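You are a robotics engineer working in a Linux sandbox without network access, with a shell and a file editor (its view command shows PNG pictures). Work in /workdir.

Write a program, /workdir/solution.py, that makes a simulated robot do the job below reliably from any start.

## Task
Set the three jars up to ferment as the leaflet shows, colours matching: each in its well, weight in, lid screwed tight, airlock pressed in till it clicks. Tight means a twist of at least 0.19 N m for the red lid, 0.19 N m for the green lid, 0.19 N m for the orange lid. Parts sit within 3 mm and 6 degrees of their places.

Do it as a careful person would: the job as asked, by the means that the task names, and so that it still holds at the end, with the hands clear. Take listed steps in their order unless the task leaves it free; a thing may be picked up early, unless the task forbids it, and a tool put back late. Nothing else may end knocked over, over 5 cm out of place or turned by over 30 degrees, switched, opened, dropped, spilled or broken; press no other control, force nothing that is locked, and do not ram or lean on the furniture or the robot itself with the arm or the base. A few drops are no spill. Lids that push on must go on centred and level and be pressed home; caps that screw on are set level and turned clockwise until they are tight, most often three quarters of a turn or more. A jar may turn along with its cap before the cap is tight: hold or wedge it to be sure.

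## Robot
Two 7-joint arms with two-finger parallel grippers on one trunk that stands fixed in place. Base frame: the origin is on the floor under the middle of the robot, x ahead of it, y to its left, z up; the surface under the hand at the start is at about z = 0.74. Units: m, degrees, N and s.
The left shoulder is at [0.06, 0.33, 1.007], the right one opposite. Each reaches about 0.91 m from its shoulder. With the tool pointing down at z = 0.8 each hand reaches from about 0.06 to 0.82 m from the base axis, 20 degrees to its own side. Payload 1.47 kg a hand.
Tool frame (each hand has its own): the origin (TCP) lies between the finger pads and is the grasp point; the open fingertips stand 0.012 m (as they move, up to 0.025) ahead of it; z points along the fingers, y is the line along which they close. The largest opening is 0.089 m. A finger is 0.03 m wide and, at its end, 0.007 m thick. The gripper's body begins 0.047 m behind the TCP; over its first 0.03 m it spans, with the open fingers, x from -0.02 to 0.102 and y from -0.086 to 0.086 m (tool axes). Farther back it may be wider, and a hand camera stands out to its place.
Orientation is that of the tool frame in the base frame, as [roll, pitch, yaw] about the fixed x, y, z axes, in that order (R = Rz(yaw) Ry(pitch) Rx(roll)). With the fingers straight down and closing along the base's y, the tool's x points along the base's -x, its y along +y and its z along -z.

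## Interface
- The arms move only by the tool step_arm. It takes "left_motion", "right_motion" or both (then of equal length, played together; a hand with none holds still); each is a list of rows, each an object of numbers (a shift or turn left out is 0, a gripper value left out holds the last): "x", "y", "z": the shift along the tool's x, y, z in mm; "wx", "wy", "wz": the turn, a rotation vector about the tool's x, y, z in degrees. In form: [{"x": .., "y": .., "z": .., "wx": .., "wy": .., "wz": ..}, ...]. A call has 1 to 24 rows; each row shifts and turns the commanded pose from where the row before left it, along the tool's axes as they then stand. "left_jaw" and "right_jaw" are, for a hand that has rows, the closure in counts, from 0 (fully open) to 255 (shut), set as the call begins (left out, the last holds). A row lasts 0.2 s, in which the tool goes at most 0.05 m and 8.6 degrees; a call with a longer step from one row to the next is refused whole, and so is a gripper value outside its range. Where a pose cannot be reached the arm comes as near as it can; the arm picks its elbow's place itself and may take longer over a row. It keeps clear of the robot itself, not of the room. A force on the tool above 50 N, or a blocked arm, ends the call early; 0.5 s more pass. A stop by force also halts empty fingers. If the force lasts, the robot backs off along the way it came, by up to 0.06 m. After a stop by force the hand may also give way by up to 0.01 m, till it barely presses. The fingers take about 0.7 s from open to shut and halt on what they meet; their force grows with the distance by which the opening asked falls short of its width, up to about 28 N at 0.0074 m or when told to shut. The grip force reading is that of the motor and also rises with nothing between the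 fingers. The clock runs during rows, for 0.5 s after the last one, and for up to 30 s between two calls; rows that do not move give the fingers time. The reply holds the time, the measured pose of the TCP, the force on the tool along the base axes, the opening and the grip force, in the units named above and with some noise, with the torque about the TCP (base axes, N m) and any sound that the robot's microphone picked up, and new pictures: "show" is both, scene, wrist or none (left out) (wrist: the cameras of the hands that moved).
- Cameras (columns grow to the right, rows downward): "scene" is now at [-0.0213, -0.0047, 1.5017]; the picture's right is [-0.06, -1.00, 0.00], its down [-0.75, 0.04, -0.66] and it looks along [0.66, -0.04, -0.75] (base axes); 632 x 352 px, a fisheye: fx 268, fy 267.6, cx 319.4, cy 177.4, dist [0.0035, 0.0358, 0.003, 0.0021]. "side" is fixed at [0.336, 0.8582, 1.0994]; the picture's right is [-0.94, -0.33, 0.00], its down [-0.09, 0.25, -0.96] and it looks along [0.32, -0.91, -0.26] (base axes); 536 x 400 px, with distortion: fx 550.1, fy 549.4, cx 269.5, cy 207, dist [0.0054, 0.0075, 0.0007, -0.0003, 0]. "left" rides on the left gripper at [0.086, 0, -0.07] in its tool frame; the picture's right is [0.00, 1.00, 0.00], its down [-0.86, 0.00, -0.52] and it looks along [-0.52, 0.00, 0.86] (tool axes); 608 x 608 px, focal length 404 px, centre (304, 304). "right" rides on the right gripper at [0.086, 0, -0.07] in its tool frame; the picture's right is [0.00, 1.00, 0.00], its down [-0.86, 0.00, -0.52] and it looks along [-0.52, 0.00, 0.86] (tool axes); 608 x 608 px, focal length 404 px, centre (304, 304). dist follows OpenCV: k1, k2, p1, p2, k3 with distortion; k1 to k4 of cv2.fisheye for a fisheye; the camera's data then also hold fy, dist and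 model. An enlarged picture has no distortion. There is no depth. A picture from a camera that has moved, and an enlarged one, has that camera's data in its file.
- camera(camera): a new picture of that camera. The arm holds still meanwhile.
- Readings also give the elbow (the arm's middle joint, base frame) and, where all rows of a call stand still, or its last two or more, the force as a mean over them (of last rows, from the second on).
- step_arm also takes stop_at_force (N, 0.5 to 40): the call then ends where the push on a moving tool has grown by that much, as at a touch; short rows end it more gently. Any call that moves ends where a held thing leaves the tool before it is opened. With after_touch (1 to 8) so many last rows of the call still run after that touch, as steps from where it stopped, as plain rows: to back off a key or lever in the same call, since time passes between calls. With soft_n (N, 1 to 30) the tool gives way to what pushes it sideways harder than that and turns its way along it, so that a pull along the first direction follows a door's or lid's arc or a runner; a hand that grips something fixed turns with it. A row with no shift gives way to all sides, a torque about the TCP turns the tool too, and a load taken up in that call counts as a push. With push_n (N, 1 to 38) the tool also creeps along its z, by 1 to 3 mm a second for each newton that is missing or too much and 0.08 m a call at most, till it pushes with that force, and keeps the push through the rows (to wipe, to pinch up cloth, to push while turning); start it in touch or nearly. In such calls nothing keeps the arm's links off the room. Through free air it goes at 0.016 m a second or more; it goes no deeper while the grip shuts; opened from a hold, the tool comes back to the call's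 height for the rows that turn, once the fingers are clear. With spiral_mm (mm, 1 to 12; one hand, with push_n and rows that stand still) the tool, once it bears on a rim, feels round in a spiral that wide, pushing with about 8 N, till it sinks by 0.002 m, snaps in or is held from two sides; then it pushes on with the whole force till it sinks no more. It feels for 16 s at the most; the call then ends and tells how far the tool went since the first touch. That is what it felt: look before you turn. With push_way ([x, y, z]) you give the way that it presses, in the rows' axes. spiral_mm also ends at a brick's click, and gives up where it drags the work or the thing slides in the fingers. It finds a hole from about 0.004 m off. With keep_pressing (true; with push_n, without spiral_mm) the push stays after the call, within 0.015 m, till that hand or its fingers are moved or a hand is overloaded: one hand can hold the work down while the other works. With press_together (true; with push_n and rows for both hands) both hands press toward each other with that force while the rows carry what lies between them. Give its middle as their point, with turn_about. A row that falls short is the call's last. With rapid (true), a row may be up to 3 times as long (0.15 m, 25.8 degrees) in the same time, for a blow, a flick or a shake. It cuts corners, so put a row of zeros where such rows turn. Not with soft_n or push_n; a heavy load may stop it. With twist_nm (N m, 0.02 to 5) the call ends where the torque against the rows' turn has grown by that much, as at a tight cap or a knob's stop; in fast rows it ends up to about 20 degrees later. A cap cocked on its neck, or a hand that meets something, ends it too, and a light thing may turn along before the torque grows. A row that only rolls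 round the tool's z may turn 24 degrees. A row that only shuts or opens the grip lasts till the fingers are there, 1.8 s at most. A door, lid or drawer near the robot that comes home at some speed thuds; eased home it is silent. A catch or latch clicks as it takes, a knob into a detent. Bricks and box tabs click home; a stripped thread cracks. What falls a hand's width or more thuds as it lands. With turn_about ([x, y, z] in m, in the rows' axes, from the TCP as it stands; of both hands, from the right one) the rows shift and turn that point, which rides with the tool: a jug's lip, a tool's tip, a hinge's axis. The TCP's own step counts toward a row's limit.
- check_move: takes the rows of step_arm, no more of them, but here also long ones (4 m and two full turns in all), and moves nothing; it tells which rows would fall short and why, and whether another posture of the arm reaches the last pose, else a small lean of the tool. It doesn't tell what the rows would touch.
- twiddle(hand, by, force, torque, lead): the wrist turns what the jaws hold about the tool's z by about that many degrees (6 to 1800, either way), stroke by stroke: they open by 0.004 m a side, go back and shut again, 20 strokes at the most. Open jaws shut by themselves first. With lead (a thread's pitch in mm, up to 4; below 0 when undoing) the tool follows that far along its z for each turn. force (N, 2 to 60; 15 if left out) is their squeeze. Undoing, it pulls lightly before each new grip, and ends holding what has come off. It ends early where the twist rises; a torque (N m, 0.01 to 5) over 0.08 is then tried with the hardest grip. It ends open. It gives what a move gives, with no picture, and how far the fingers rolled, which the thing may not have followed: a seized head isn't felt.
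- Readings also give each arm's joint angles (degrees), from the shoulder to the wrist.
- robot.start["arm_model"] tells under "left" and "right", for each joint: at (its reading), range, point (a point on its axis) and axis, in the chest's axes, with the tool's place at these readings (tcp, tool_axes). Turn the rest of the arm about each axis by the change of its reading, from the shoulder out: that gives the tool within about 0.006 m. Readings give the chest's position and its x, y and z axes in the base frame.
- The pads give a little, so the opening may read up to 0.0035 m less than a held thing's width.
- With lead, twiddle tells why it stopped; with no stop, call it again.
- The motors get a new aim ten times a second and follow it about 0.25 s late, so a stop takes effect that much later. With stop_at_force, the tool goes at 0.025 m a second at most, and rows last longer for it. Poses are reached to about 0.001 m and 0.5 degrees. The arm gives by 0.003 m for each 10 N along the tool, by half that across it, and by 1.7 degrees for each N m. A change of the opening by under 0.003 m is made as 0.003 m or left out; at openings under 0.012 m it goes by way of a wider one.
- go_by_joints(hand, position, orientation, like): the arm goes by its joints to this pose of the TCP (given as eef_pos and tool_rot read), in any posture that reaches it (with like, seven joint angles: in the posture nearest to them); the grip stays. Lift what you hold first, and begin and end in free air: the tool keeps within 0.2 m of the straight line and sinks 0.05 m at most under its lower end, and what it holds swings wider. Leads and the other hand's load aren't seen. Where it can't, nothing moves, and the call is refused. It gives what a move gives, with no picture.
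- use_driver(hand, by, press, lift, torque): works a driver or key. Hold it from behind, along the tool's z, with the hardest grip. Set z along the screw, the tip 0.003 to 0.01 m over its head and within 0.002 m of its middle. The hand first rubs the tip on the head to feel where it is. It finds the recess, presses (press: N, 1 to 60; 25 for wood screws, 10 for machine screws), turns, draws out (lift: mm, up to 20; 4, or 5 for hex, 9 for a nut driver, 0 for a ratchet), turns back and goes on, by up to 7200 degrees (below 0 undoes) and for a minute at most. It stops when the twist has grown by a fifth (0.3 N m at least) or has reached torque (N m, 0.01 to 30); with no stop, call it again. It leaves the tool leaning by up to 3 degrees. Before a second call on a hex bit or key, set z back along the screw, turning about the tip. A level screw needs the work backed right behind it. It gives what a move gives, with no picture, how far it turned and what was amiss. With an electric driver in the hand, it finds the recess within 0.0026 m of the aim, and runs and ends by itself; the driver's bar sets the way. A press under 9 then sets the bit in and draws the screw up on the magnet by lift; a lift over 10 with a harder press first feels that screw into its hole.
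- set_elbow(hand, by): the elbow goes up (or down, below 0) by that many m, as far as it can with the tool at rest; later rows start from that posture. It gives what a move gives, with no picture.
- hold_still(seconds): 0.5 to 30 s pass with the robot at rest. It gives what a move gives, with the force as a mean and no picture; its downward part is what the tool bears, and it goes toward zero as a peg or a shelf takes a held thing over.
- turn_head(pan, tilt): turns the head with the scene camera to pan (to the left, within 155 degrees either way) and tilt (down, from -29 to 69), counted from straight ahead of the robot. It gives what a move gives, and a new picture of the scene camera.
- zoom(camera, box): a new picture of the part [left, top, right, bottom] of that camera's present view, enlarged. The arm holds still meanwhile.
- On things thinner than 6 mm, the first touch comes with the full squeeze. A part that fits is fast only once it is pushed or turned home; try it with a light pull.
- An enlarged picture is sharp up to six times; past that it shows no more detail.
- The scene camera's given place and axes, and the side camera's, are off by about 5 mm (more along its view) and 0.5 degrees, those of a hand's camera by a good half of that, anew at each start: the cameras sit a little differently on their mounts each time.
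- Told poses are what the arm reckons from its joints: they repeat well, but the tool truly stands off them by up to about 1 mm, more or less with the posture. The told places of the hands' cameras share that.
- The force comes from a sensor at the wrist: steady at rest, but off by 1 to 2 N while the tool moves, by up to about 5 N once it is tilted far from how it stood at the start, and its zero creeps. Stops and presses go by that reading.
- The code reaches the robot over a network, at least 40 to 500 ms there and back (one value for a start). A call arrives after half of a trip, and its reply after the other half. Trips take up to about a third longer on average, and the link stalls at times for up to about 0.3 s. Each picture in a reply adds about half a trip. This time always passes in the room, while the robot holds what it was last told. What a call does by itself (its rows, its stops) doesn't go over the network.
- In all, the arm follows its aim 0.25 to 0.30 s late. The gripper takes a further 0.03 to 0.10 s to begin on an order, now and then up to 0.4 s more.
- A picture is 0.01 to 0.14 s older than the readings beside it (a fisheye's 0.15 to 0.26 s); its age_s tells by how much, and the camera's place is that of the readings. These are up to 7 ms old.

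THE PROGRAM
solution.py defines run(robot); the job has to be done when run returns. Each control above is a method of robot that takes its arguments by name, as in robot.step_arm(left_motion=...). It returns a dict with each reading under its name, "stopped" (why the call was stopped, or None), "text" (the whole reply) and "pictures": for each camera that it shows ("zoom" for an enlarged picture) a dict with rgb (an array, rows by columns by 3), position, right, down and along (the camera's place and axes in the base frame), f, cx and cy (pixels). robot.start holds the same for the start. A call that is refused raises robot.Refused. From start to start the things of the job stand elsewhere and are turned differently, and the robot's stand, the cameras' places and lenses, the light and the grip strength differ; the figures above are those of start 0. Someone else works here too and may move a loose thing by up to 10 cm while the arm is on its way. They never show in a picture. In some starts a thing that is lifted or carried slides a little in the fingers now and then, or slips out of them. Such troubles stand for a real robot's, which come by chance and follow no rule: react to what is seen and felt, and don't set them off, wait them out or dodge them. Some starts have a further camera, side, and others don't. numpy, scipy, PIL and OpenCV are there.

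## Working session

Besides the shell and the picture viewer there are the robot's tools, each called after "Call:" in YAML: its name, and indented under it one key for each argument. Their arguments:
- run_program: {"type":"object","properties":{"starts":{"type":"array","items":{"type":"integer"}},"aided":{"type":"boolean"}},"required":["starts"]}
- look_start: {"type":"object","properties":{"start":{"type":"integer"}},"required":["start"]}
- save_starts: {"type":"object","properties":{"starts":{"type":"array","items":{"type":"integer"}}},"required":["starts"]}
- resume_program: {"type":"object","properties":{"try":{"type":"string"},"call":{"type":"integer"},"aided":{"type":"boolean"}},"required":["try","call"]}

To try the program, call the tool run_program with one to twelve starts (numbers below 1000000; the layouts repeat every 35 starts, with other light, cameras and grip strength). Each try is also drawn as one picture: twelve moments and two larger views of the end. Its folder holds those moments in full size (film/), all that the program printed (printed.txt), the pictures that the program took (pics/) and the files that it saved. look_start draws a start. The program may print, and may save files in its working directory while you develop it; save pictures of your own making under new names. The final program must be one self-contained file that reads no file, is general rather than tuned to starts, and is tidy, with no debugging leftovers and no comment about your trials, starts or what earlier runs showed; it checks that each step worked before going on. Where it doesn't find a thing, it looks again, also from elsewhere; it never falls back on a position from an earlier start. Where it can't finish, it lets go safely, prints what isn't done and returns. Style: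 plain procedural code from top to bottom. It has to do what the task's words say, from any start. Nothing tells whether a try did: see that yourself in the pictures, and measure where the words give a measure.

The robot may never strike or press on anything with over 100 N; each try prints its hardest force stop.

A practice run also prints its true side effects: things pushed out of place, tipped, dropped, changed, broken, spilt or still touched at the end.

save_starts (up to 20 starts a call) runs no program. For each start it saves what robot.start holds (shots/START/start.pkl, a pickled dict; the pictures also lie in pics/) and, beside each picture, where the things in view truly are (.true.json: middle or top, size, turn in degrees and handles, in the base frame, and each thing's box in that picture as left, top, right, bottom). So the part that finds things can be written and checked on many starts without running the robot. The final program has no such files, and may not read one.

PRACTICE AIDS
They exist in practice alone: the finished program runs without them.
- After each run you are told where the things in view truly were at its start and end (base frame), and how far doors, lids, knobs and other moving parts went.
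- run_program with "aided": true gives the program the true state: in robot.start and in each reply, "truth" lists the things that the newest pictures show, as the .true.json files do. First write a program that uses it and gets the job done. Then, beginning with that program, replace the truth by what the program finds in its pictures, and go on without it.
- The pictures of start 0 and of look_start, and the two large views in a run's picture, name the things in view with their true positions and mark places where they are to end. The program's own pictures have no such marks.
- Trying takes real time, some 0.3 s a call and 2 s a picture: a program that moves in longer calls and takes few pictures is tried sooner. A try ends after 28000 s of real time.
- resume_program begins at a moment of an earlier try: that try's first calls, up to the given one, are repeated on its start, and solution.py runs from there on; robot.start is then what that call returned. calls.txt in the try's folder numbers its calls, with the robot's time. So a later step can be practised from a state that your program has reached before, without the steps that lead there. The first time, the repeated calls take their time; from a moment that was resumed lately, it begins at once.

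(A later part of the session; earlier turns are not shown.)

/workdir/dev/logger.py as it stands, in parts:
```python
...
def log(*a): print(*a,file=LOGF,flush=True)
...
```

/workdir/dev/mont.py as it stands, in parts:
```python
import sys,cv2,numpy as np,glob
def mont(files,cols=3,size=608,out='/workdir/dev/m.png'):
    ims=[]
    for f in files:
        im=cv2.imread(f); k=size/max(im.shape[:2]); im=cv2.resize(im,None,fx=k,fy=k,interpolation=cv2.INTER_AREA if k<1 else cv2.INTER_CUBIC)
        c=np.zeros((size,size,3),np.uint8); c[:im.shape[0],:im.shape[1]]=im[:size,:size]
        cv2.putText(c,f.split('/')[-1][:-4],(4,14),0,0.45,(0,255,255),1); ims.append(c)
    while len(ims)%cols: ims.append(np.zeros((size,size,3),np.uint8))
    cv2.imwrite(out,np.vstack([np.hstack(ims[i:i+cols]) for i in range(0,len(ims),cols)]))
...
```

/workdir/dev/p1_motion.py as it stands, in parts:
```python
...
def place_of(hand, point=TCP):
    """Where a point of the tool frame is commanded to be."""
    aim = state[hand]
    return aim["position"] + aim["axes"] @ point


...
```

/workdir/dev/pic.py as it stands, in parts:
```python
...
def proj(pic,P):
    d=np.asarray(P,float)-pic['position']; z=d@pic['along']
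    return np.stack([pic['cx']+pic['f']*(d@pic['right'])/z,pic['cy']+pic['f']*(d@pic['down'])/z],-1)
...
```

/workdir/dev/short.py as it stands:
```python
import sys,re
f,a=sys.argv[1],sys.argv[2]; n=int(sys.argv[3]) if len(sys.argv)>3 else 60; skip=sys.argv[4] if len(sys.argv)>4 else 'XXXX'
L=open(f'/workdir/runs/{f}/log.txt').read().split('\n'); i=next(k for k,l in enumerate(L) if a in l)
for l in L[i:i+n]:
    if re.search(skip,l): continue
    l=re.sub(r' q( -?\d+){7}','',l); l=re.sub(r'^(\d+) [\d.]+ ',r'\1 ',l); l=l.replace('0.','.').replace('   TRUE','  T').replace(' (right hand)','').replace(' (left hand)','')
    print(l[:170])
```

```bash
cd /workdir; python3 dev/short.py 011_start0 "jar set red" 28 "TRUE (jar b|bean|carrot)"; echo; python3 dev/short.py 011_start16 "jar set red" 28 "TRUE"; echo;  python3 dev/short.py 011_start6 "airlock red" 36
```

```text
SNAP 22 jar set red
  T beet jar [.705, .048, .802] -78.0 0 [.748, .856]
73 l .4413 .2553 .894 | 179.7 -2.5 -11.3 F .4 .0 -.1 T .01 .05 .0 g .0405
74 l .441 .2543 .8241 | -179.8 -1.9 -11.4 F .2 -.1 .2 T .01 .02 .01 g .0405
SNAP 23 weight
76 l .3817 .247 .7995 | -179.8 -2.1 -11.4 F -.3 .0 -.1 T .0 -.04 .0 g .0405
77 l .3817 .2467 .7811 | -179.8 -1.9 -11.4 F -.2 .2 .2 T -.03 -.03 .0 g .0405
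SNAP 24 weight low
79 l .3817 .2468 .7813 | 179.7 -2.1 -11.4 F .2 -.3 .0 T .03 .02 .0 g .0
80 l .3814 .2476 .9098 | 179.7 -2.2 -11.4 F .0 .2 -.2 T -.02 .0 -.01 g .0
81 l .6679 .0646 .9096 | -179.9 -2.0 -23.4 F .3 -.2 .7 T .01 .03 .0 g .0
SNAP 25 weight held red
83 l .7041 .0488 .9026 | 18.0 -2.1 -23.4 F .2 .1 .2 T -.02 .03 -.01 g .0
SNAP 26 weight over red
85 l .7036 .0487 .8609 | -179.9 -2.0 -23.4 F .2 -.2 .1 T .03 .03 .01 g .0
86 l .7039 .0486 .8611 | -179.9 -2.1 -23.4 F .4 -1.5 .5 T .02 .0 .0 g .0176
87 l .7035 .0487 .9049 | -179.9 -2.1 -23.4 F .1 -.1 -.1 T .01 .03 .01 g .0187
SNAP 27 weight set red
  T beet jar [.706, .048, .802] -75.0 0 [.748, .856]
  T glass weight [.346, .242, .751] -95.0 0 [.74, .762]
  T glass weight [.607, .23, .751] -97.0 0 [.74, .762]
  T glass weight [.607, .058, .751] -79.0 0 [.74, .762]
89 l .7042 .0495 .9441 | -179.9 -2.1 -23.4 F .4 .1 -.8 T -.01 .05 .0 g .0187
90 l .4207 .6008 .9993 | 179.9 .2 36.8 F .4 -.3 .1 T .04 .05 .0 g .0187
skip weight

SNAP 22 jar set red
73 l .595 .2755 .8955 | 18.0 -.1 -5.9 F .0 .1 -.1 T -.01 .01 -.01 g .0396
74 l .5952 .2764 .8251 | -179.9 .0 -5.9 F -.3 .0 .4 T -.01 -.04 -.01 g .0396
SNAP 23 weight
76 l .596 .2756 .8006 | -179.9 -.1 -5.9 F .2 -.1 .3 T .01 .02 .0 g .0396
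77 l .595 .2758 .7822 | -179.9 -.1 -5.9 F .0 -.1 .1 T .0 .0 .0 g .0396
SNAP 24 weight low
79 l .5949 .2757 .7822 | -179.9 -.1 -5.9 F .0 .0 .2 T .0 -.02 .0 g .0137
80 l .5953 .2758 .9102 | -179.9 .0 -5.9 F -.1 .0 -.4 T .01 -.01 .0 g .0137
81 l .633 .0812 .9092 | -179.9 -.1 -23.4 F .3 .4 .3 T -.05 .03 -.01 g .0 stopped in row 6: the held thing left the tool; the commanded pose is now the measured one


SNAP 57 airlock red
371 r .7068 -.3452 .8698 | 18.0 -19.8 -1.1 F .0 -.6 .6 T .09 .04 .04 g .0548
372 r .7068 -.3447 .8243 | 18.0 -19.8 -1.1 F .2 -.5 .8 T .07 .07 .03 g .0548
SNAP 58 airlock low red
374 r .7068 -.345 .8246 | -179.9 -19.9 -1.5 F -.5 -.6 1.0 T .11 .0 .04 g .0323
375 r .7065 -.3446 .86 | -179.9 -19.8 -1.5 F .2 -.7 .4 T .1 .08 .04 g .0323
376 r .7067 -.3453 .9549 | -179.9 -19.8 -1.5 F .2 -.8 .2 T .11 .06 .04 g .0323
377 r .6883 .0438 .9543 | 179.9 -2.1 3.8 F -.8 -.1 .6 T .02 -.07 -.01 g .0323
SNAP 59 airlock held red
379 r .7144 .0586 .9458 | -179.9 -2.2 3.6 F -.2 -.5 .5 T .04 .01 .01 g .0323
SNAP 60 airlock over red
381 r .7144 .0586 .935 | -179.9 -2.2 3.6 F -.3 -.1 1.3 T .03 .06 .01 g .0323 stopped in row 9: the force on the tool changed by as much as was asked; 
SNAP 61 airlock touch red
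  T red lid [.714, .059, .854] -172.0 0 [.844, .864]
  T red airlock [.715, .058, .904] -53.0 1 [.862, .946]
383 r .7144 .0586 .9349 | -179.9 -2.3 3.6 F -.5 -.1 2.6 T .03 .05 .02 g .0323
384 r .7142 .0587 .9348 | -179.9 -2.3 3.6 F -1.1 -.2 4.6 T -.03 .06 .0 g .0323
385 r .7142 .0587 .9347 | -179.9 -2.3 3.6 F -1.2 -.4 5.9 T -.06 .12 .0 g .0323
386 r .7142 .0587 .9347 | -179.9 -2.4 3.6 F -1.5 -.7 6.8 T -.05 .11 .0 g .0323
387 r .714 .0589 .9274 | -179.8 -2.2 3.6 F -1.4 .4 .5 T .06 .03 .0 g .0323
388 r .7145 .0588 .9255 | -179.8 -2.1 3.6 F -1.8 -.4 1.2 T .07 .03 .01 g .0323
389 r .7143 .0588 .924 | -179.8 -2.1 3.6 F -1.5 .1 .8 T .01 .06 -.01 g .0323
390 r .7139 .0589 .9224 | -179.8 -2.1 3.6 F -1.5 .2 1.0 T -.02 .08 -.02 g .0323
391 r .7143 .0589 .922 | -179.7 -2.1 3.6 F -2.4 -.1 2.9 T -.01 .11 -.02 g .0323
392 r .7139 .0589 .9219 | -179.8 -2.1 3.6 F -2.0 -.2 3.6 T .0 .16 -.01 g .0323
393 r .714 .059 .9217 | -179.7 -2.1 3.6 F -3.0 -1.2 6.0 T .05 .25 .02 g .0323
394 r .7139 .0591 .9217 | -179.7 -2.2 3.6 F -2.7 -1.2 6.4 T .03 .21 .01 g .0323
395 r .714 .0592 .9216 | -179.7 -2.4 3.6 F -2.9 -1.4 8.3 T .03 .23 .01 g .0323
396 r .7141 .0593 .9216 | -179.8 -2.4 3.6 F -3.4 -1.6 9.4 T .03 .22 .01 g .0323
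SNAP 62 airlock in red
  T red lid [.714, .059, .854] -171.0 0 [.844, .864]
  T red airlock [.715, .059, .891] -53.0 0 [.849, .932]
398 r .7141 .059 .9218 | -179.7 -2.4 3.5 F -.7 -.6 .7 T .06 -.05 .01 g .0548
399 r .7143 .0594 .9797 | 179.9 -2.2 3.7 F -.3 -.1 1.2 T -.02 .01 -.01 g .0548
SNAP 63 airlock set red
  T beet jar [.714, .058, .802] -111.0 0 [.748, .856]
```

```bash
cd /workdir; grep -h "heard" runs/011_*/log.txt | cut -c1-200; python3 dev/short.py 011_start6 "airlock over orange" 26; python3 dev/short.py 011_start0 "airlock over orange" 26;  python3 dev/short.py 011_start0 "airlock over green" 22; grep "torque \[" runs/011_start6/log.txt | head -14
```

```text
446 705.0 r 0.7101 -0.1612 0.9202 | 179.9 -20.3 14.6 F -0.7 -1.0 2.4 T 0.12 0.13 0.05 g 0.0323 q 9 28 6 94 -4 37 3 heard: snap
460 611.8 r 0.736 -0.1499 0.9199 | 179.9 -20.3 15.1 F -1.5 -1.2 5.6 T 0.09 0.05 0.04 g 0.0323 q 11 33 3 85 -3 41 1 heard: snap
SNAP 74 airlock over orange
447 r .7359 -.1495 .9339 | 179.8 -19.9 15.1 F -.7 -1.0 .9 T .07 .04 .03 g .0323 stopped in row 9: the force on the tool changed by as much as was asked; 
SNAP 75 airlock touch orange
  T orange lid [.736, -.15, .854] 154.0 0 [.844, .864]
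  T orange airlock [.737, -.149, .903] -75.0 0 [.861, .945]
449 r .7361 -.1494 .9341 | 179.9 -2.0 15.1 F -1.0 -.8 2.3 T .06 .02 .02 g .0323
450 r .736 -.1494 .9341 | 179.9 -2.1 15.1 F -1.9 -1.3 4.7 T .1 .02 .04 g .0323
451 r .7361 -.1494 .9341 | 179.9 -2.1 15.1 F -1.9 -1.1 5.9 T .04 .12 .03 g .0323
452 r .7362 -.1494 .9341 | 179.8 -2.2 15.1 F -3.0 -1.5 7.9 T .05 .11 .03 g .0323
453 r .7364 -.1494 .9341 | 179.8 -2.2 15.1 F -3.3 -1.7 9.2 T .04 .17 .04 g .0323
454 r .7369 -.1493 .934 | 179.8 -2.3 15.1 F -3.3 -1.5 1.9 T .02 .12 .03 g .0323
455 r .7368 -.1493 .9339 | 179.8 -2.5 15.1 F -2.8 -1.8 11.4 T .05 .15 .04 g .0323
456 r .737 -.1492 .9339 | 179.8 -2.6 15.1 F -3.4 -1.7 13.7 T .01 .14 .03 g .0323
457 r .7374 -.1491 .9339 | 179.8 -2.7 15.1 F -3.4 -2.0 14.6 T .05 .15 .04 g .0323
458 r .7374 -.1491 .934 | 179.8 -2.8 15.1 F -3.1 -2.1 16.4 T .02 .16 .03 g .0323
459 r .7377 -.1491 .934 | 179.8 -2.9 15.1 F -3.0 -2.1 17.2 T .02 .14 .04 g .0323
460 r .736 -.1499 .9199 | 179.9 -2.3 15.1 F -1.5 -1.2 5.6 T .09 .05 .04 g .0323 heard: snap
461 r .7362 -.1498 .92 | 179.9 -2.2 15.2 F -2.3 -1.5 7.9 T .07 .18 .05 g .0323
462 r .7365 -.1497 .92 | 179.9 -2.2 15.2 F -3.0 -1.7 9.0 T .06 .17 .06 g .0323
SNAP 76 airlock in orange
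  T orange lid [.737, -.15, .854] 154.0 0 [.844, .864]
  T orange airlock [.737, -.15, .89] -75.0 1 [.848, .931]
464 r .7371 -.1502 .9197 | 179.9 -2.3 15.2 F .0 -.3 1.2 T .01 .06 .01 g .0551
465 r .7358 -.1499 .9801 | -18.0 -2.0 14.6 F -.4 -.2 .8 T .0 -.01 .0 g .0551
SNAP 77 airlock set orange
  T glass weight [.715, .059, .829] -155.0 0 [.818, .84]
SNAP 69 airlock over orange
435 r .7102 -.1609 .9335 | 179.8 -2.2 14.6 F .4 -.3 -.7 T .05 .06 .02 g .0323 stopped in row 8: the force on the tool changed by as much as was asked; 
SNAP 70 airlock touch orange
  T orange lid [.711, -.161, .854] -161.0 0 [.844, .864]
  T orange airlock [.711, -.161, .902] -94.0 0 [.861, .944]
437 r .7105 -.1608 .9338 | 179.8 -2.3 14.6 F .0 -.5 .8 T .06 .04 .02 g .0323
438 r .7104 -.1607 .9336 | 179.8 -2.3 14.6 F -.6 -.5 3.7 T .02 .11 .01 g .0323
439 r .7104 -.1607 .9336 | 179.8 -2.4 14.6 F -1.4 -.8 4.6 T .03 .08 .02 g .0323
440 r .7106 -.1606 .9336 | 179.8 -2.4 14.6 F -1.7 -1.0 5.9 T .02 .13 .02 g .0323
441 r .711 -.1606 .9336 | 179.7 -2.5 14.6 F -2.2 -.8 8.0 T -.03 .18 .0 g .0323
442 r .711 -.1608 .9335 | 179.9 -2.6 14.6 F -1.8 -.4 9.5 T .02 .09 .01 g .0323
443 r .7111 -.1606 .9335 | 179.8 -2.5 14.6 F -2.4 -1.2 1.7 T -.01 .12 .01 g .0323
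444 r .7114 -.1606 .9335 | 179.9 -2.6 14.6 F -2.4 -.5 11.7 T .0 .15 .01 g .0323
445 r .7119 -.1605 .9335 | 179.9 -2.8 14.7 F -2.5 -.8 13.7 T .03 .16 .03 g .0323
446 r .7101 -.1612 .9202 | 179.9 -2.3 14.6 F -.7 -1.0 2.4 T .12 .13 .05 g .0323 heard: snap
447 r .7104 -.1611 .9202 | 179.9 -2.2 14.6 F -1.2 -.8 4.0 T .08 .07 .02 g .0323
448 r .7105 -.161 .9202 | 179.9 -2.2 14.6 F -1.5 -1.0 5.2 T .1 .12 .03 g .0323
449 r .7108 -.1607 .9204 | 179.9 -2.2 14.6 F -2.6 -1.2 7.6 T .07 .17 .01 g .0323
450 r .7112 -.1606 .9204 | 179.9 -2.3 14.6 F -3.1 -1.1 8.6 T .05 .16 -.01 g .0323
SNAP 71 airlock in orange
  T orange lid [.711, -.161, .854] -161.0 0 [.844, .864]
  T orange airlock [.712, -.161, .89] -94.0 0 [.848, .931]
452 r .7111 -.1607 .9205 | 179.9 -2.4 14.6 F .3 -.5 -.5 T .08 .01 .03 g .0548
453 r .7101 -.1608 .9799 | 179.9 -2.2 14.6 F .5 -.7 -.6 T .11 .04 .04 g .0548
SNAP 72 airlock set orange
  T glass weight [.346, .242, .751] -95.0 0 [.74, .762]
SNAP 62 airlock over green
402 r .7069 -.0554 .9335 | 179.9 -2.0 23.0 F .8 .6 -1.1 T .12 .06 .03 g .0323 stopped in row 9: the force on the tool changed by as much as was asked; 
SNAP 63 airlock touch green
  T green lid [.708, -.056, .854] -129.0 0 [.844, .864]
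  T green airlock [.707, -.056, .902] -75.0 1 [.86, .944]
404 r .7072 -.0558 .9316 | 18.0 -2.1 23.0 F .8 .8 -.5 T .17 .06 .03 g .0323
405 r .7071 -.0555 .9306 | -18.0 -2.0 23.0 F .8 .3 -1.0 T .16 .09 .04 g .0323
406 r .7071 -.0562 .9283 | -18.0 -2.0 22.9 F .6 .6 -.1 T .16 .07 .04 g .0323
407 r .7073 -.0557 .9274 | 18.0 -2.1 23.0 F .6 .5 -.2 T .16 .05 .04 g .0323
408 r .7072 -.0565 .9252 | -18.0 -2.0 22.9 F .7 .4 -.2 T .18 .07 .05 g .0323
409 r .7071 -.0557 .924 | 18.0 -2.1 23.0 F .6 .4 -.5 T .19 .03 .04 g .0323
410 r .7069 -.0559 .9226 | 18.0 -2.0 23.0 F .5 .4 -.6 T .15 .0 .03 g .0323
411 r .707 -.056 .9222 | -179.9 -2.1 22.9 F .1 .4 1.9 T .16 .06 .03 g .0323
412 r .7071 -.0561 .9221 | -179.9 -2.1 22.9 F -.5 .4 3.4 T .23 .12 .05 g .0323
413 r .7073 -.0559 .9221 | -18.0 -2.1 22.9 F -.6 -.1 4.6 T .15 .15 .04 g .0323
414 r .7077 -.0556 .9222 | -179.9 -2.2 22.9 F -1.5 .1 6.5 T .17 .2 .03 g .0323
415 r .7079 -.0556 .9221 | -179.9 -2.2 22.9 F -1.6 -.2 7.3 T .17 .27 .04 g .0323
416 r .7083 -.0558 .9219 | -179.9 -2.3 22.9 F -2.2 -.2 9.3 T .11 .27 .02 g .0323
417 r .7083 -.0558 .9218 | 18.0 -2.5 22.9 F -1.5 -.2 1.0 T .13 .2 .03 g .0323
SNAP 64 airlock in green
  T green lid [.708, -.056, .854] -129.0 0 [.844, .864]
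  T green airlock [.708, -.056, .891] -75.0 0 [.849, .932]
   torque [0.07 0.02 0.1 ] [-1.6 -0.3  5.3]
   torque [ 0.04 -0.05  0.11] [-2.   0.   5.4]
   torque [0.06 0.07 0.1 ] [-1.8 -0.7  5.5]
   torque [-0.01  0.    0.15] [-1.8 -0.7  5.7]
   torque [-0.08  0.02  0.16] [-1.5 -0.5  5.7]
   torque [-0.1   0.01  0.11] [-2.   0.   5.5]
   torque [-0.06  0.07  0.13] [0.  0.3 6.3]
   torque [-0.05  0.07  0.16] [-0.6 -0.3  5.4]
   torque [0.01 0.02 0.17] [-1.8 -0.4  5.4]
   torque [-0.05  0.06  0.08] [-0.5 -0.5  5. ]
   torque [-0.14 -0.01  0.21] [-2.2 -0.4  5.9]
   torque [0.03 0.06 0.15] [-1.5  0.8  5.5]
   torque [0.03 0.03 0.16] [-3.3 -2.4  6.9]
   torque [0.   0.07 0.19] [-3.5 -2.3  6.6]
```

```bash
cd /workdir; sed -i "s/l=l.replace('0.','.')/l=re.sub(r'(?<![0-9])0\\\\.','.',l)/" dev/short.py; grep -n "re.sub" dev/short.py; cat > dev/woff.py <<'E'
import sys,re,numpy as np
for r in sys.argv[1:]:
    print('==',r); cur=None;W=[];J={}
    def out():
        if cur and J and W:
            for n,j in J.items():
                w=min(W,key=lambda w:np.hypot(*(w-j)[:2]))
                if np.hypot(*(w-j)[:2])<0.02: print(cur,n,j[:2],Y[n],'weight off',((w-j)[:2]*1000).round())
    Y={}
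    for l in open(f'/workdir/runs/{r}/log.txt'):
        if 'SNAP' in l: out(); cur=' '.join(l.split()[2:]); W=[];J={}; continue
        if 'TRUE' not in l: continue
        v=np.array(eval(re.search(r'\[.*?\]',l).group()))
        if 'glass' in l: W.append(v)
        elif ' jar [' in l and l.split()[1] not in J: J[l.split()[1]]=v; Y[l.split()[1]]=l.split()[6]
    out()
E
python3 dev/woff.py 011_start6 011_start0
```

```text
6:    l=re.sub(r' q( -?\d+){7}','',l); l=re.sub(r'^(\d+) [\d.]+ ',r'\1 ',l); l=re.sub(r'(?<![0-9])0\.','.',l).replace('   TRUE','  T').replace(' (right hand)','').replace(' (left hand)','')
== 011_start6
weight set red beet [0.711 0.058] -70.0 weight off [0. 1.]
weight set orange carrot [ 0.734 -0.152] -121.0 weight off [2. 0.]
weight set green bean [ 0.722 -0.047] -121.0 weight off [0. 0.]
lid on orange carrot [ 0.734 -0.153] -121.0 weight off [2. 0.]
lid set orange carrot [ 0.736 -0.151] -157.0 weight off [ 0. -2.]
lid on green bean [ 0.722 -0.047] -121.0 weight off [0. 0.]
lid set green bean [ 0.725 -0.046] -156.0 weight off [-1.  0.]
lid on red beet [0.713 0.058] -70.0 weight off [-1.  1.]
lid set red beet [0.714 0.059] -112.0 weight off [-1.  0.]
airlock set red beet [0.714 0.058] -111.0 weight off [0. 1.]
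airlock set green bean [ 0.725 -0.046] -156.0 weight off [0. 0.]
airlock set orange carrot [ 0.736 -0.15 ] -157.0 weight off [ 1. -3.]
end beet [0.714 0.059] -111.0 weight off [1. 0.]
end bean [ 0.725 -0.046] -156.0 weight off [0. 0.]
end carrot [ 0.736 -0.15 ] -157.0 weight off [ 1. -3.]
== 011_start0
weight set green bean [ 0.706 -0.058] -109.0 weight off [-2.  0.]
lid on green bean [ 0.706 -0.058] -109.0 weight off [-2.  0.]
lid set green bean [ 0.707 -0.057] -143.0 weight off [-2.  2.]
airlock set green bean [ 0.708 -0.056] -144.0 weight off [-3.  1.]
end bean [ 0.708 -0.056] -144.0 weight off [-2.  1.]
```

```bash
cd /workdir; cat > dev/data.py <<'E'
import pickle,numpy as np,cv2
def load(run):
    P=pickle.load(open(f'/workdir/runs/{run}/pics.pkl','rb'))
    for p in P:
        p['pic']={k:(np.array(v,float) if isinstance(v,(list,tuple)) and k in('position','right','down','along') else v) for k,v in p['pic'].items()}
    return P
def sheet(ims,cols,size,names=None,out='/workdir/dev/m.png'):
    T=[]
    for i,im in enumerate(ims):
        k=size/max(im.shape[:2]); im=cv2.resize(np.ascontiguousarray(im[...,::-1]),None,fx=k,fy=k,interpolation=cv2.INTER_AREA if k<1 else cv2.INTER_CUBIC)
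        c=np.zeros((size,size,3),np.uint8); c[:im.shape[0],:im.shape[1]]=im[:size,:size]
        if names: cv2.putText(c,str(names[i]),(4,14),0,0.45,(0,255,255),1)
        T.append(c)
    while len(T)%cols: T.append(np.zeros((size,size,3),np.uint8))
    cv2.imwrite(out,np.vstack([np.hstack(T[i:i+cols]) for i in range(0,len(T),cols)]))
E
python3 -c "
import sys; sys.path.insert(0,'dev')
from data import *
P=load('011_start6'); print([(i,p['tag']) for i,p in enumerate(P)])
sel=[0,4,5,11,12,13,14,23,25,26,27,38,40,41,57,58,59,60,62,63]
sheet([P[i]['pic']['rgb'] for i in sel],5,390,[f'{i} '+P[i]['tag'] for i in sel])"
```

```text
[(0, 'head'), (1, 'headL'), (2, 'headR'), (3, 'spin'), (4, 'spin'), (5, 'spin'), (6, 'spin'), (7, 'spin'), (8, 'spin'), (9, 'spin'), (10, 'spin'), (11, 'jar orange'), (12, 'jar low orange'), (13, 'jar held orange'), (14, 'jar set orange'), (15, 'jar green'), (16, 'jar low green'), (17, 'jar held green'), (18, 'jar set green'), (19, 'jar red'), (20, 'jar low red'), (21, 'jar held red'), (22, 'jar set red'), (23, 'weight'), (24, 'weight low'), (25, 'weight held red'), (26, 'weight over red'), (27, 'weight set red'), (28, 'weight'), (29, 'weight low'), (30, 'weight held orange'), (31, 'weight over orange'), (32, 'weight set orange'), (33, 'weight'), (34, 'weight low'), (35, 'weight held green'), (36, 'weight over green'), (37, 'weight set green'), (38, 'lid orange'), (39, 'lid low orange'), (40, 'lid held orange'), (41, 'lid over orange'), (42, 'lid on orange'), (43, 'lid set orange'), (44, 'lid green'), (45, 'lid low green'), (46, 'lid held green'), (47, 'lid over green'), (48, 'lid on green'), (49, 'lid set green'), (50, 'lid red'), (51, 'lid low red'), (52, 'lid held red'), (53, 'lid over red'), (54, 'lid on red'), (55, 'lid set red'), (56, 'labels'),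 (57, 'airlock red'), (58, 'airlock low red'), (59, 'airlock held red'), (60, 'airlock over red'), (61, 'airlock touch red'), (62, 'airlock in red'), (63, 'airlock set red'), (64, 'airlock green'), (65, 'airlock low green'), (66, 'airlock held green'), (67, 'airlock over green'), (68, 'airlock touch green'), (69, 'airlock in green'), (70, 'airlock set green'), (71, 'airlock orange'), (72, 'airlock low orange'), (73, 'airlock held orange'), (74, 'airlock over orange'), (75, 'airlock touch orange'), (76, 'airlock in orange'), (77, 'airlock set orange'), (78, 'end')]
```

View /workdir/dev/m.png

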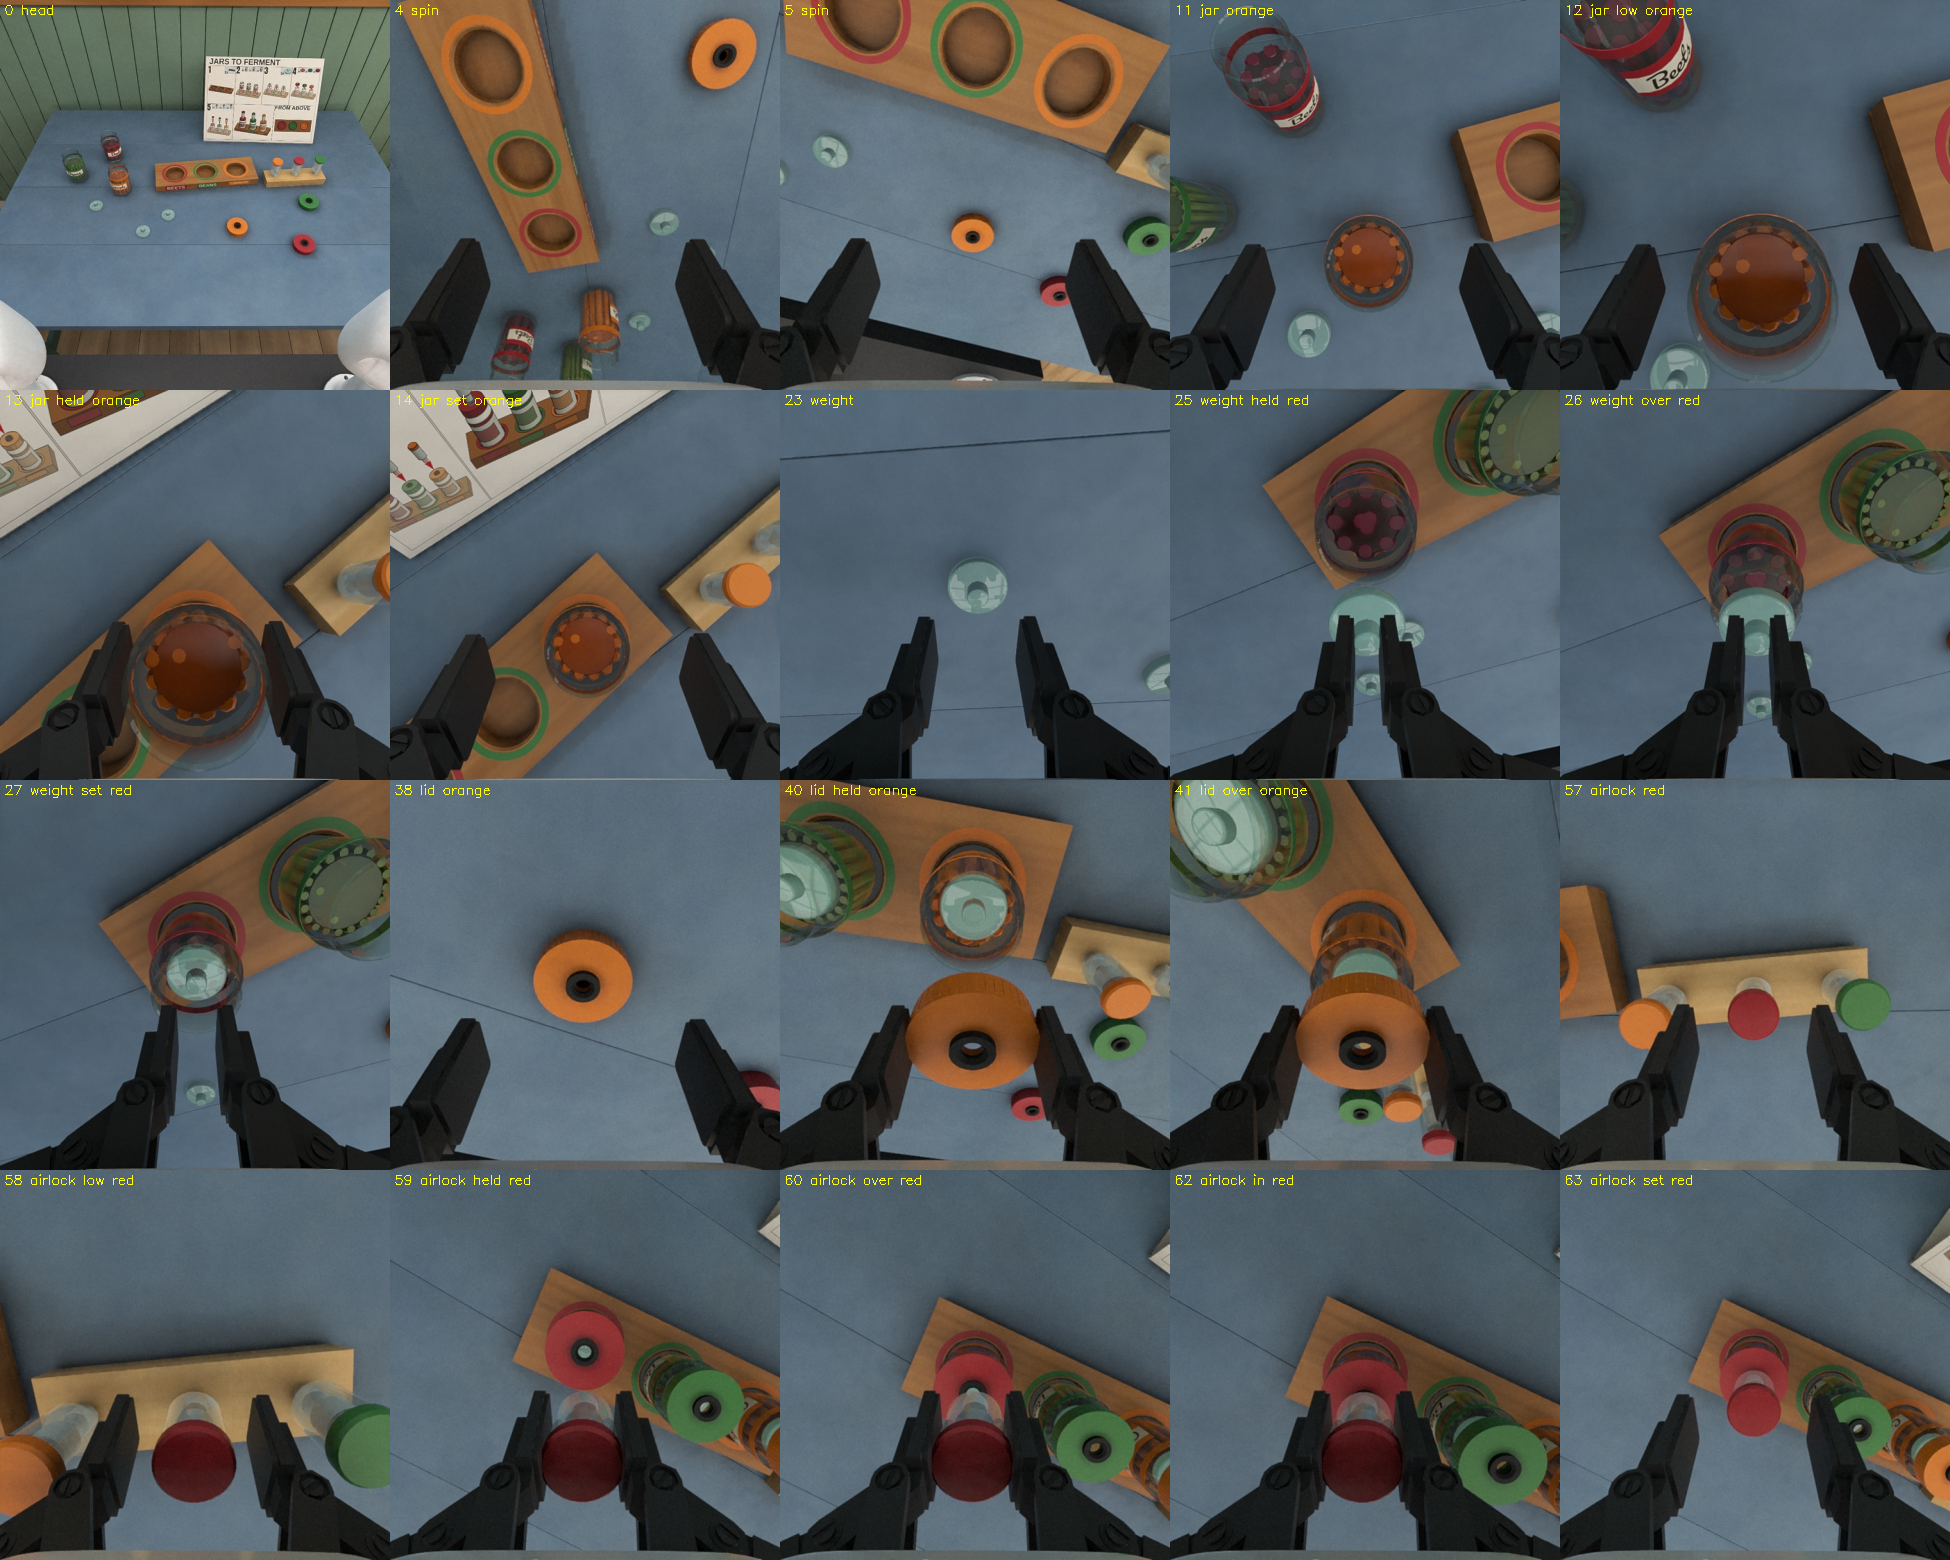

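```bash
cd /workdir; python3 -c "
import sys; sys.path.insert(0,'dev')
from data import *; from pic import proj
P=load('011_start6')
JN={'red':'beet jar','green':'bean jar','orange':'carrot jar'}
ims=[];N=[]
for i in [11,15,19,14,18,22,30,35,25,40,46,52]:
    p=P[i]; c=p['tag'].split()[-1]; t=[t for t in p['truth'] if t['name']==JN[c]][0]
    u,v=proj(p['pic'],np.array(t['centre'])+[0,0,0.025]); im=cv2.getRectSubPix(p['pic']['rgb'],(220,220),(float(u),float(v)))
    ims.append(cv2.convertScaleAbs(im,alpha=1.7)); N.append(f'{i} '+p['tag'])
sheet(ims,3,520,N)"
```

```text
(no output)
```

View /workdir/dev/m.png

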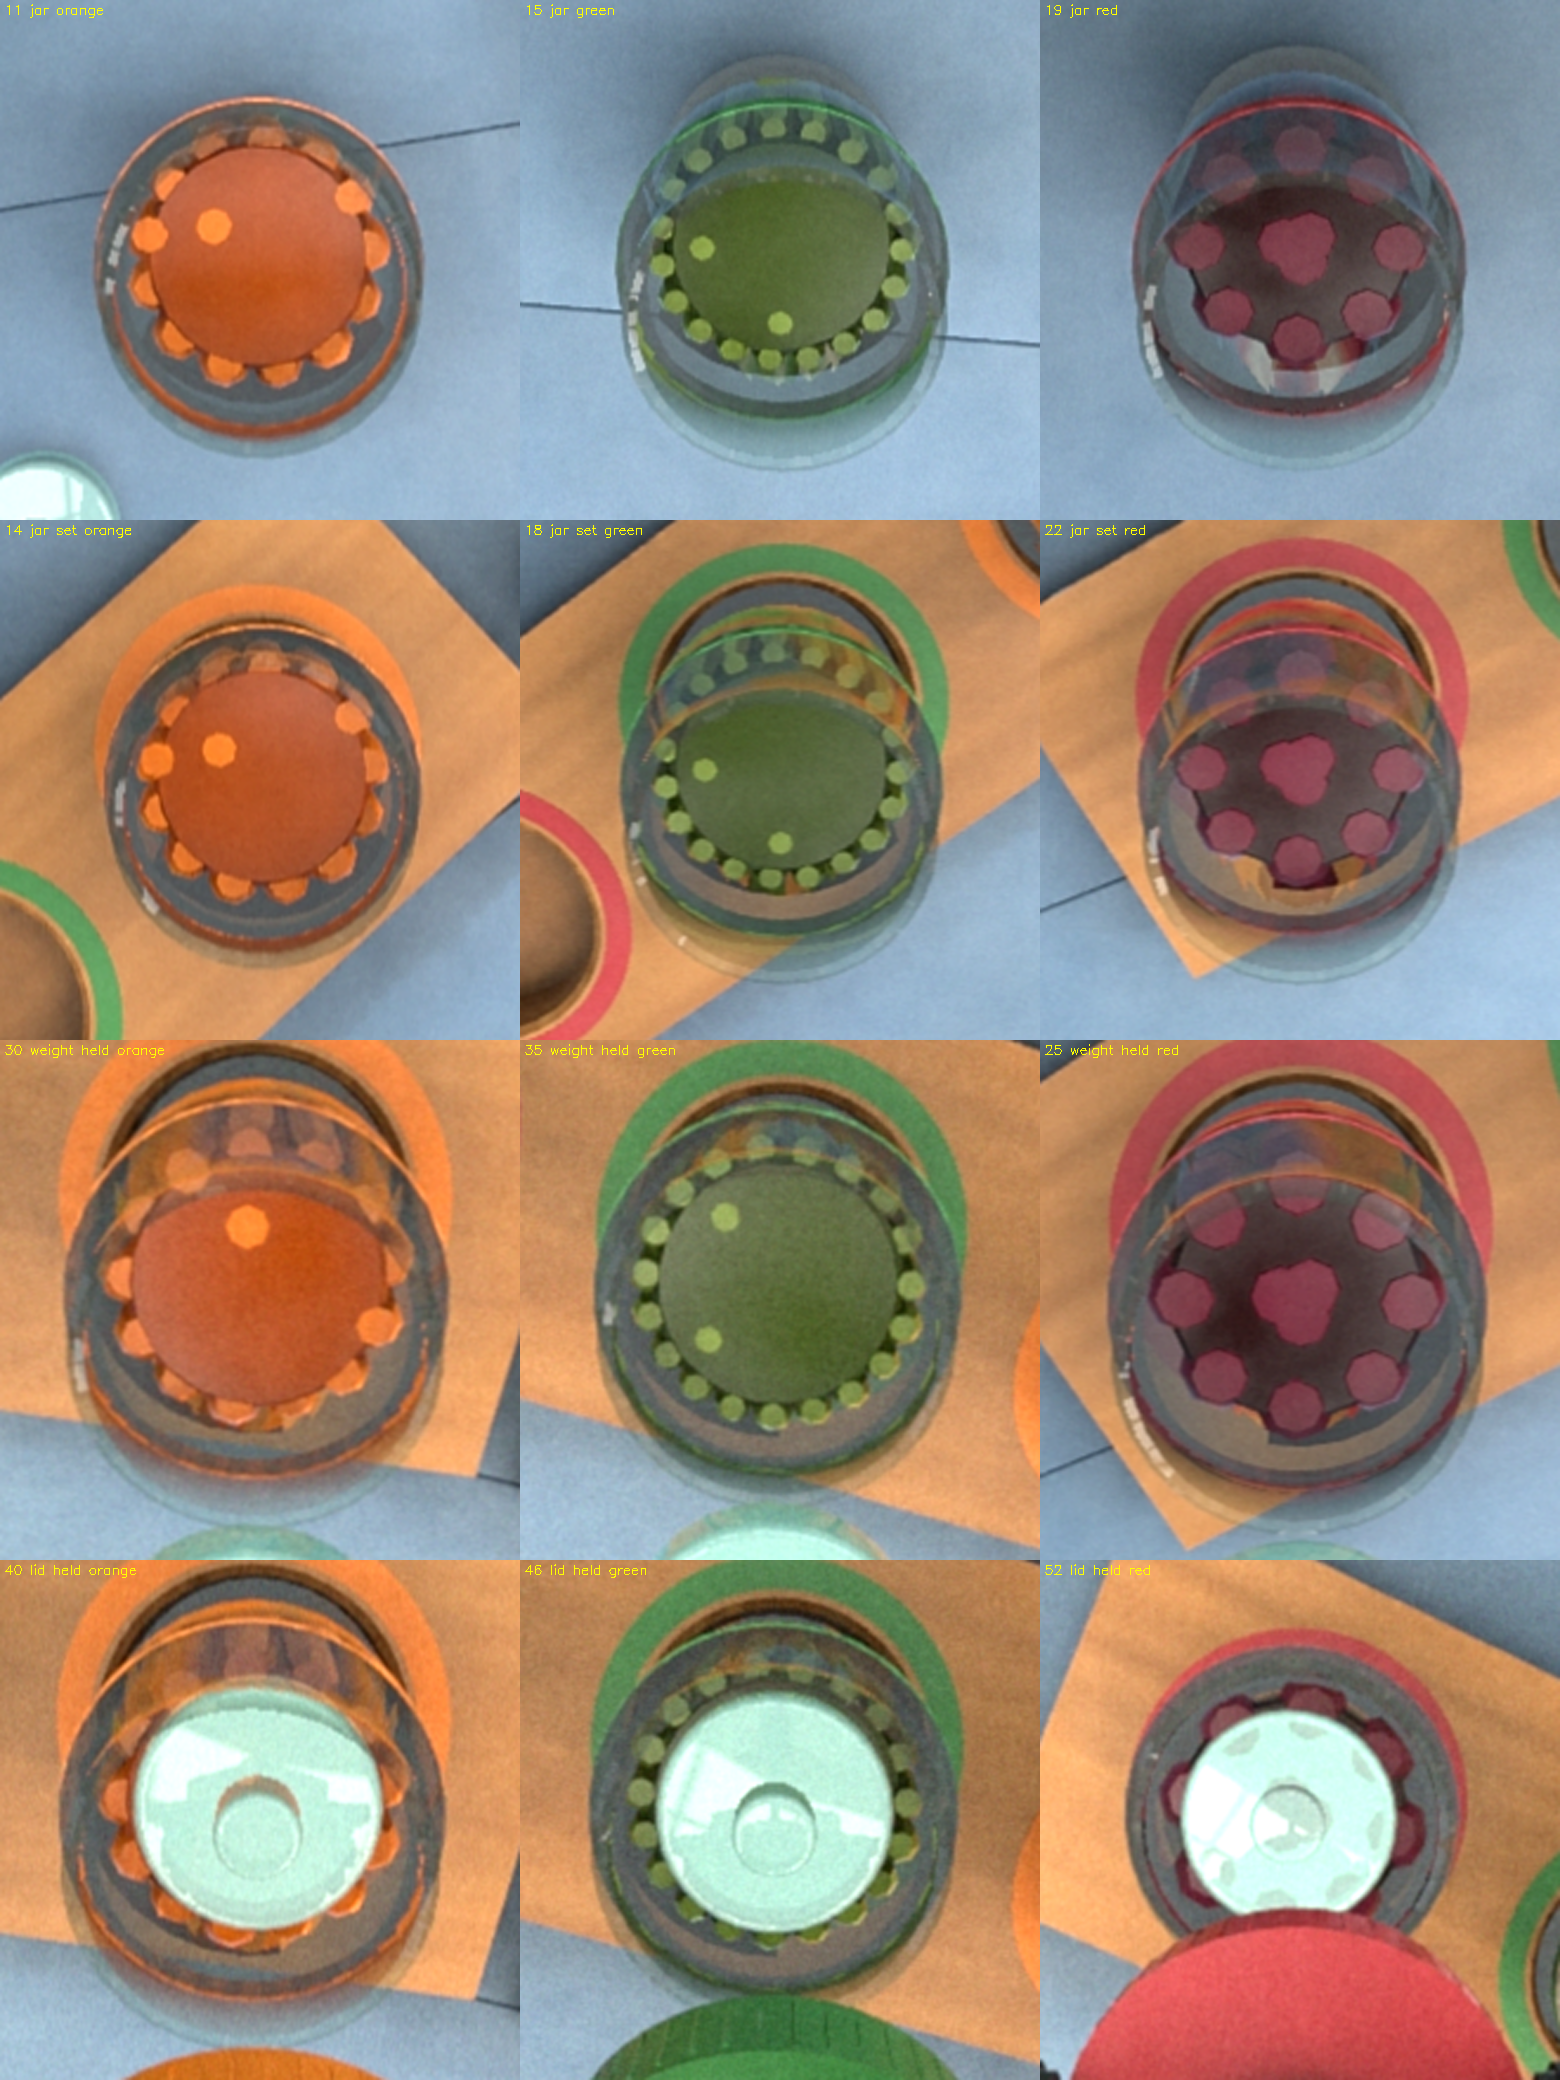

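```bash
cd /workdir; cat > dev/slides.py <<'E'
import sys; sys.path.insert(0,'/workdir/dev')
from data import *
import glob
JN={'red':'beet jar','green':'bean jar','orange':'carrot jar'}
def tool(pic):
    y=pic['right']; z=0.8572*pic['along']-0.515*pic['down']; x=np.cross(y,z); R=np.stack([x,y,z],1)
    return pic['position']-R@np.array([0.086,0,-0.07]),R
for r in sorted(glob.glob('/workdir/runs/009*')+glob.glob('/workdir/runs/01[01]*')):
    r=r.split('/')[-1]; P=load(r); out=[]
    for i,p in enumerate(P):
        w=p['tag'].split()
        if 'held' not in w: continue
        name={'jar':JN[w[2]],'weight':'glass weight','lid':w[2]+' lid','airlock':w[2]+' airlock'}[w[0]]
        rel=[]
        for q in (P[i-1],p):
            o,R=tool(q['pic']); c=[t for t in q['truth'] if t['name']==name]
            if not c: break
            t=min(c,key=lambda t:np.linalg.norm(t['centre']-o)); rel.append(R.T@(t['centre']-o))
        if len(rel)==2: out.append(f"{w[0][0]}{np.round((rel[1]-rel[0])*1000).astype(int).tolist()}t{t['tilt']}".replace(' ',''))
    print(r,' '.join(out))
E
python3 dev/slides.py; python3 -c "
import sys; sys.path.insert(0,'dev')
from data import *
P=load('011_start6'); print({k:v for k,v in P[5]['pic'].items() if k!='rgb'}); print({k:v for k,v in P[0]['pic'].items() if k!='rgb'},P[0]['pic']['rgb'].shape)"
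```

```text
009_start0 j[0,-1,0]t0 j[-2,-1,0]t0 j[-2,-1,1]t0 w[-1,1,1]t0 w[-1,0,0]t0 l[0,1,0]t0
009_start3 j[0,1,1]t0 j[0,0,0]t0 j[0,0,-1]t0 w[0,0,1]t0 w[0,1,0]t1
009_start6 j[0,0,-1]t0 j[0,1,1]t1 j[1,0,0]t0 w[0,-1,0]t0 w[0,0,-1]t0 w[0,0,0]t0 l[0,1,-1]t0
009_start9 j[0,-1,-1]t0 j[-2,15,15]t3 j[0,-1,1]t0 w[0,0,0]t1 w[-1,0,0]t0 l[1,0,1]t0
010_start0 j[-1,-1,0]t0 j[-3,-1,7]t2
010_start13 j[0,-1,1]t0 j[0,0,0]t0 j[0,0,1]t0 w[0,1,0]t0 w[0,1,0]t0 l[-1,1,0]t0 l[0,0,0]t0
010_start6 j[0,-1,0]t0 j[0,0,0]t0 j[0,0,0]t0 w[0,0,0]t0 w[0,1,0]t0 w[0,1,0]t0 l[0,0,0]t0 l[1,0,0]t1
011_start0 j[-1,0,0]t0 j[-1,-1,0]t0 j[-1,-2,1]t0 w[-23,19,127]t0 w[-1,-1,0]t0 l[-1,0,0]t0 l[-1,0,0]t0 l[-1,0,0]t0 a[0,0,0]t1 a[0,0,-1]t1 a[0,0,-1]t0
011_start16 j[-1,-1,0]t0 j[0,-1,1]t0 j[0,0,0]t0
011_start6 j[0,-2,0]t1 j[0,-1,0]t0 j[1,-1,0]t0 w[0,0,0]t1 w[0,1,0]t0 w[0,0,0]t0 l[-1,1,1]t0 l[1,0,0]t0 l[0,0,0]t0 a[0,0,0]t1 a[1,1,-1]t0 a[1,0,0]t0
{'position': array([ 0.7281, -0.0433,  1.0412]), 'right': array([ 0.3938, -0.9192, -0.0029]), 'down': array([-0.788 , -0.3392,  0.5137]), 'along': array([-0.4732, -0.2   , -0.858 ]), 'f': 403.8, 'cx': 304.0, 'cy': 304.0, 'age_s': 0.051}
{'position': array([-2.0800e-02,  1.0000e-04,  1.5022e+00]), 'right': array([ 6.e-04, -1.e+00,  0.e+00]), 'down': array([-7.431e-01, -4.000e-04, -6.692e-01]), 'along': array([ 6.692e-01,  4.000e-04, -7.431e-01]), 'f': 497.8, 'cx': 314.2, 'cy': 308.7, 'age_s': 0.173} (632, 632, 3)
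```

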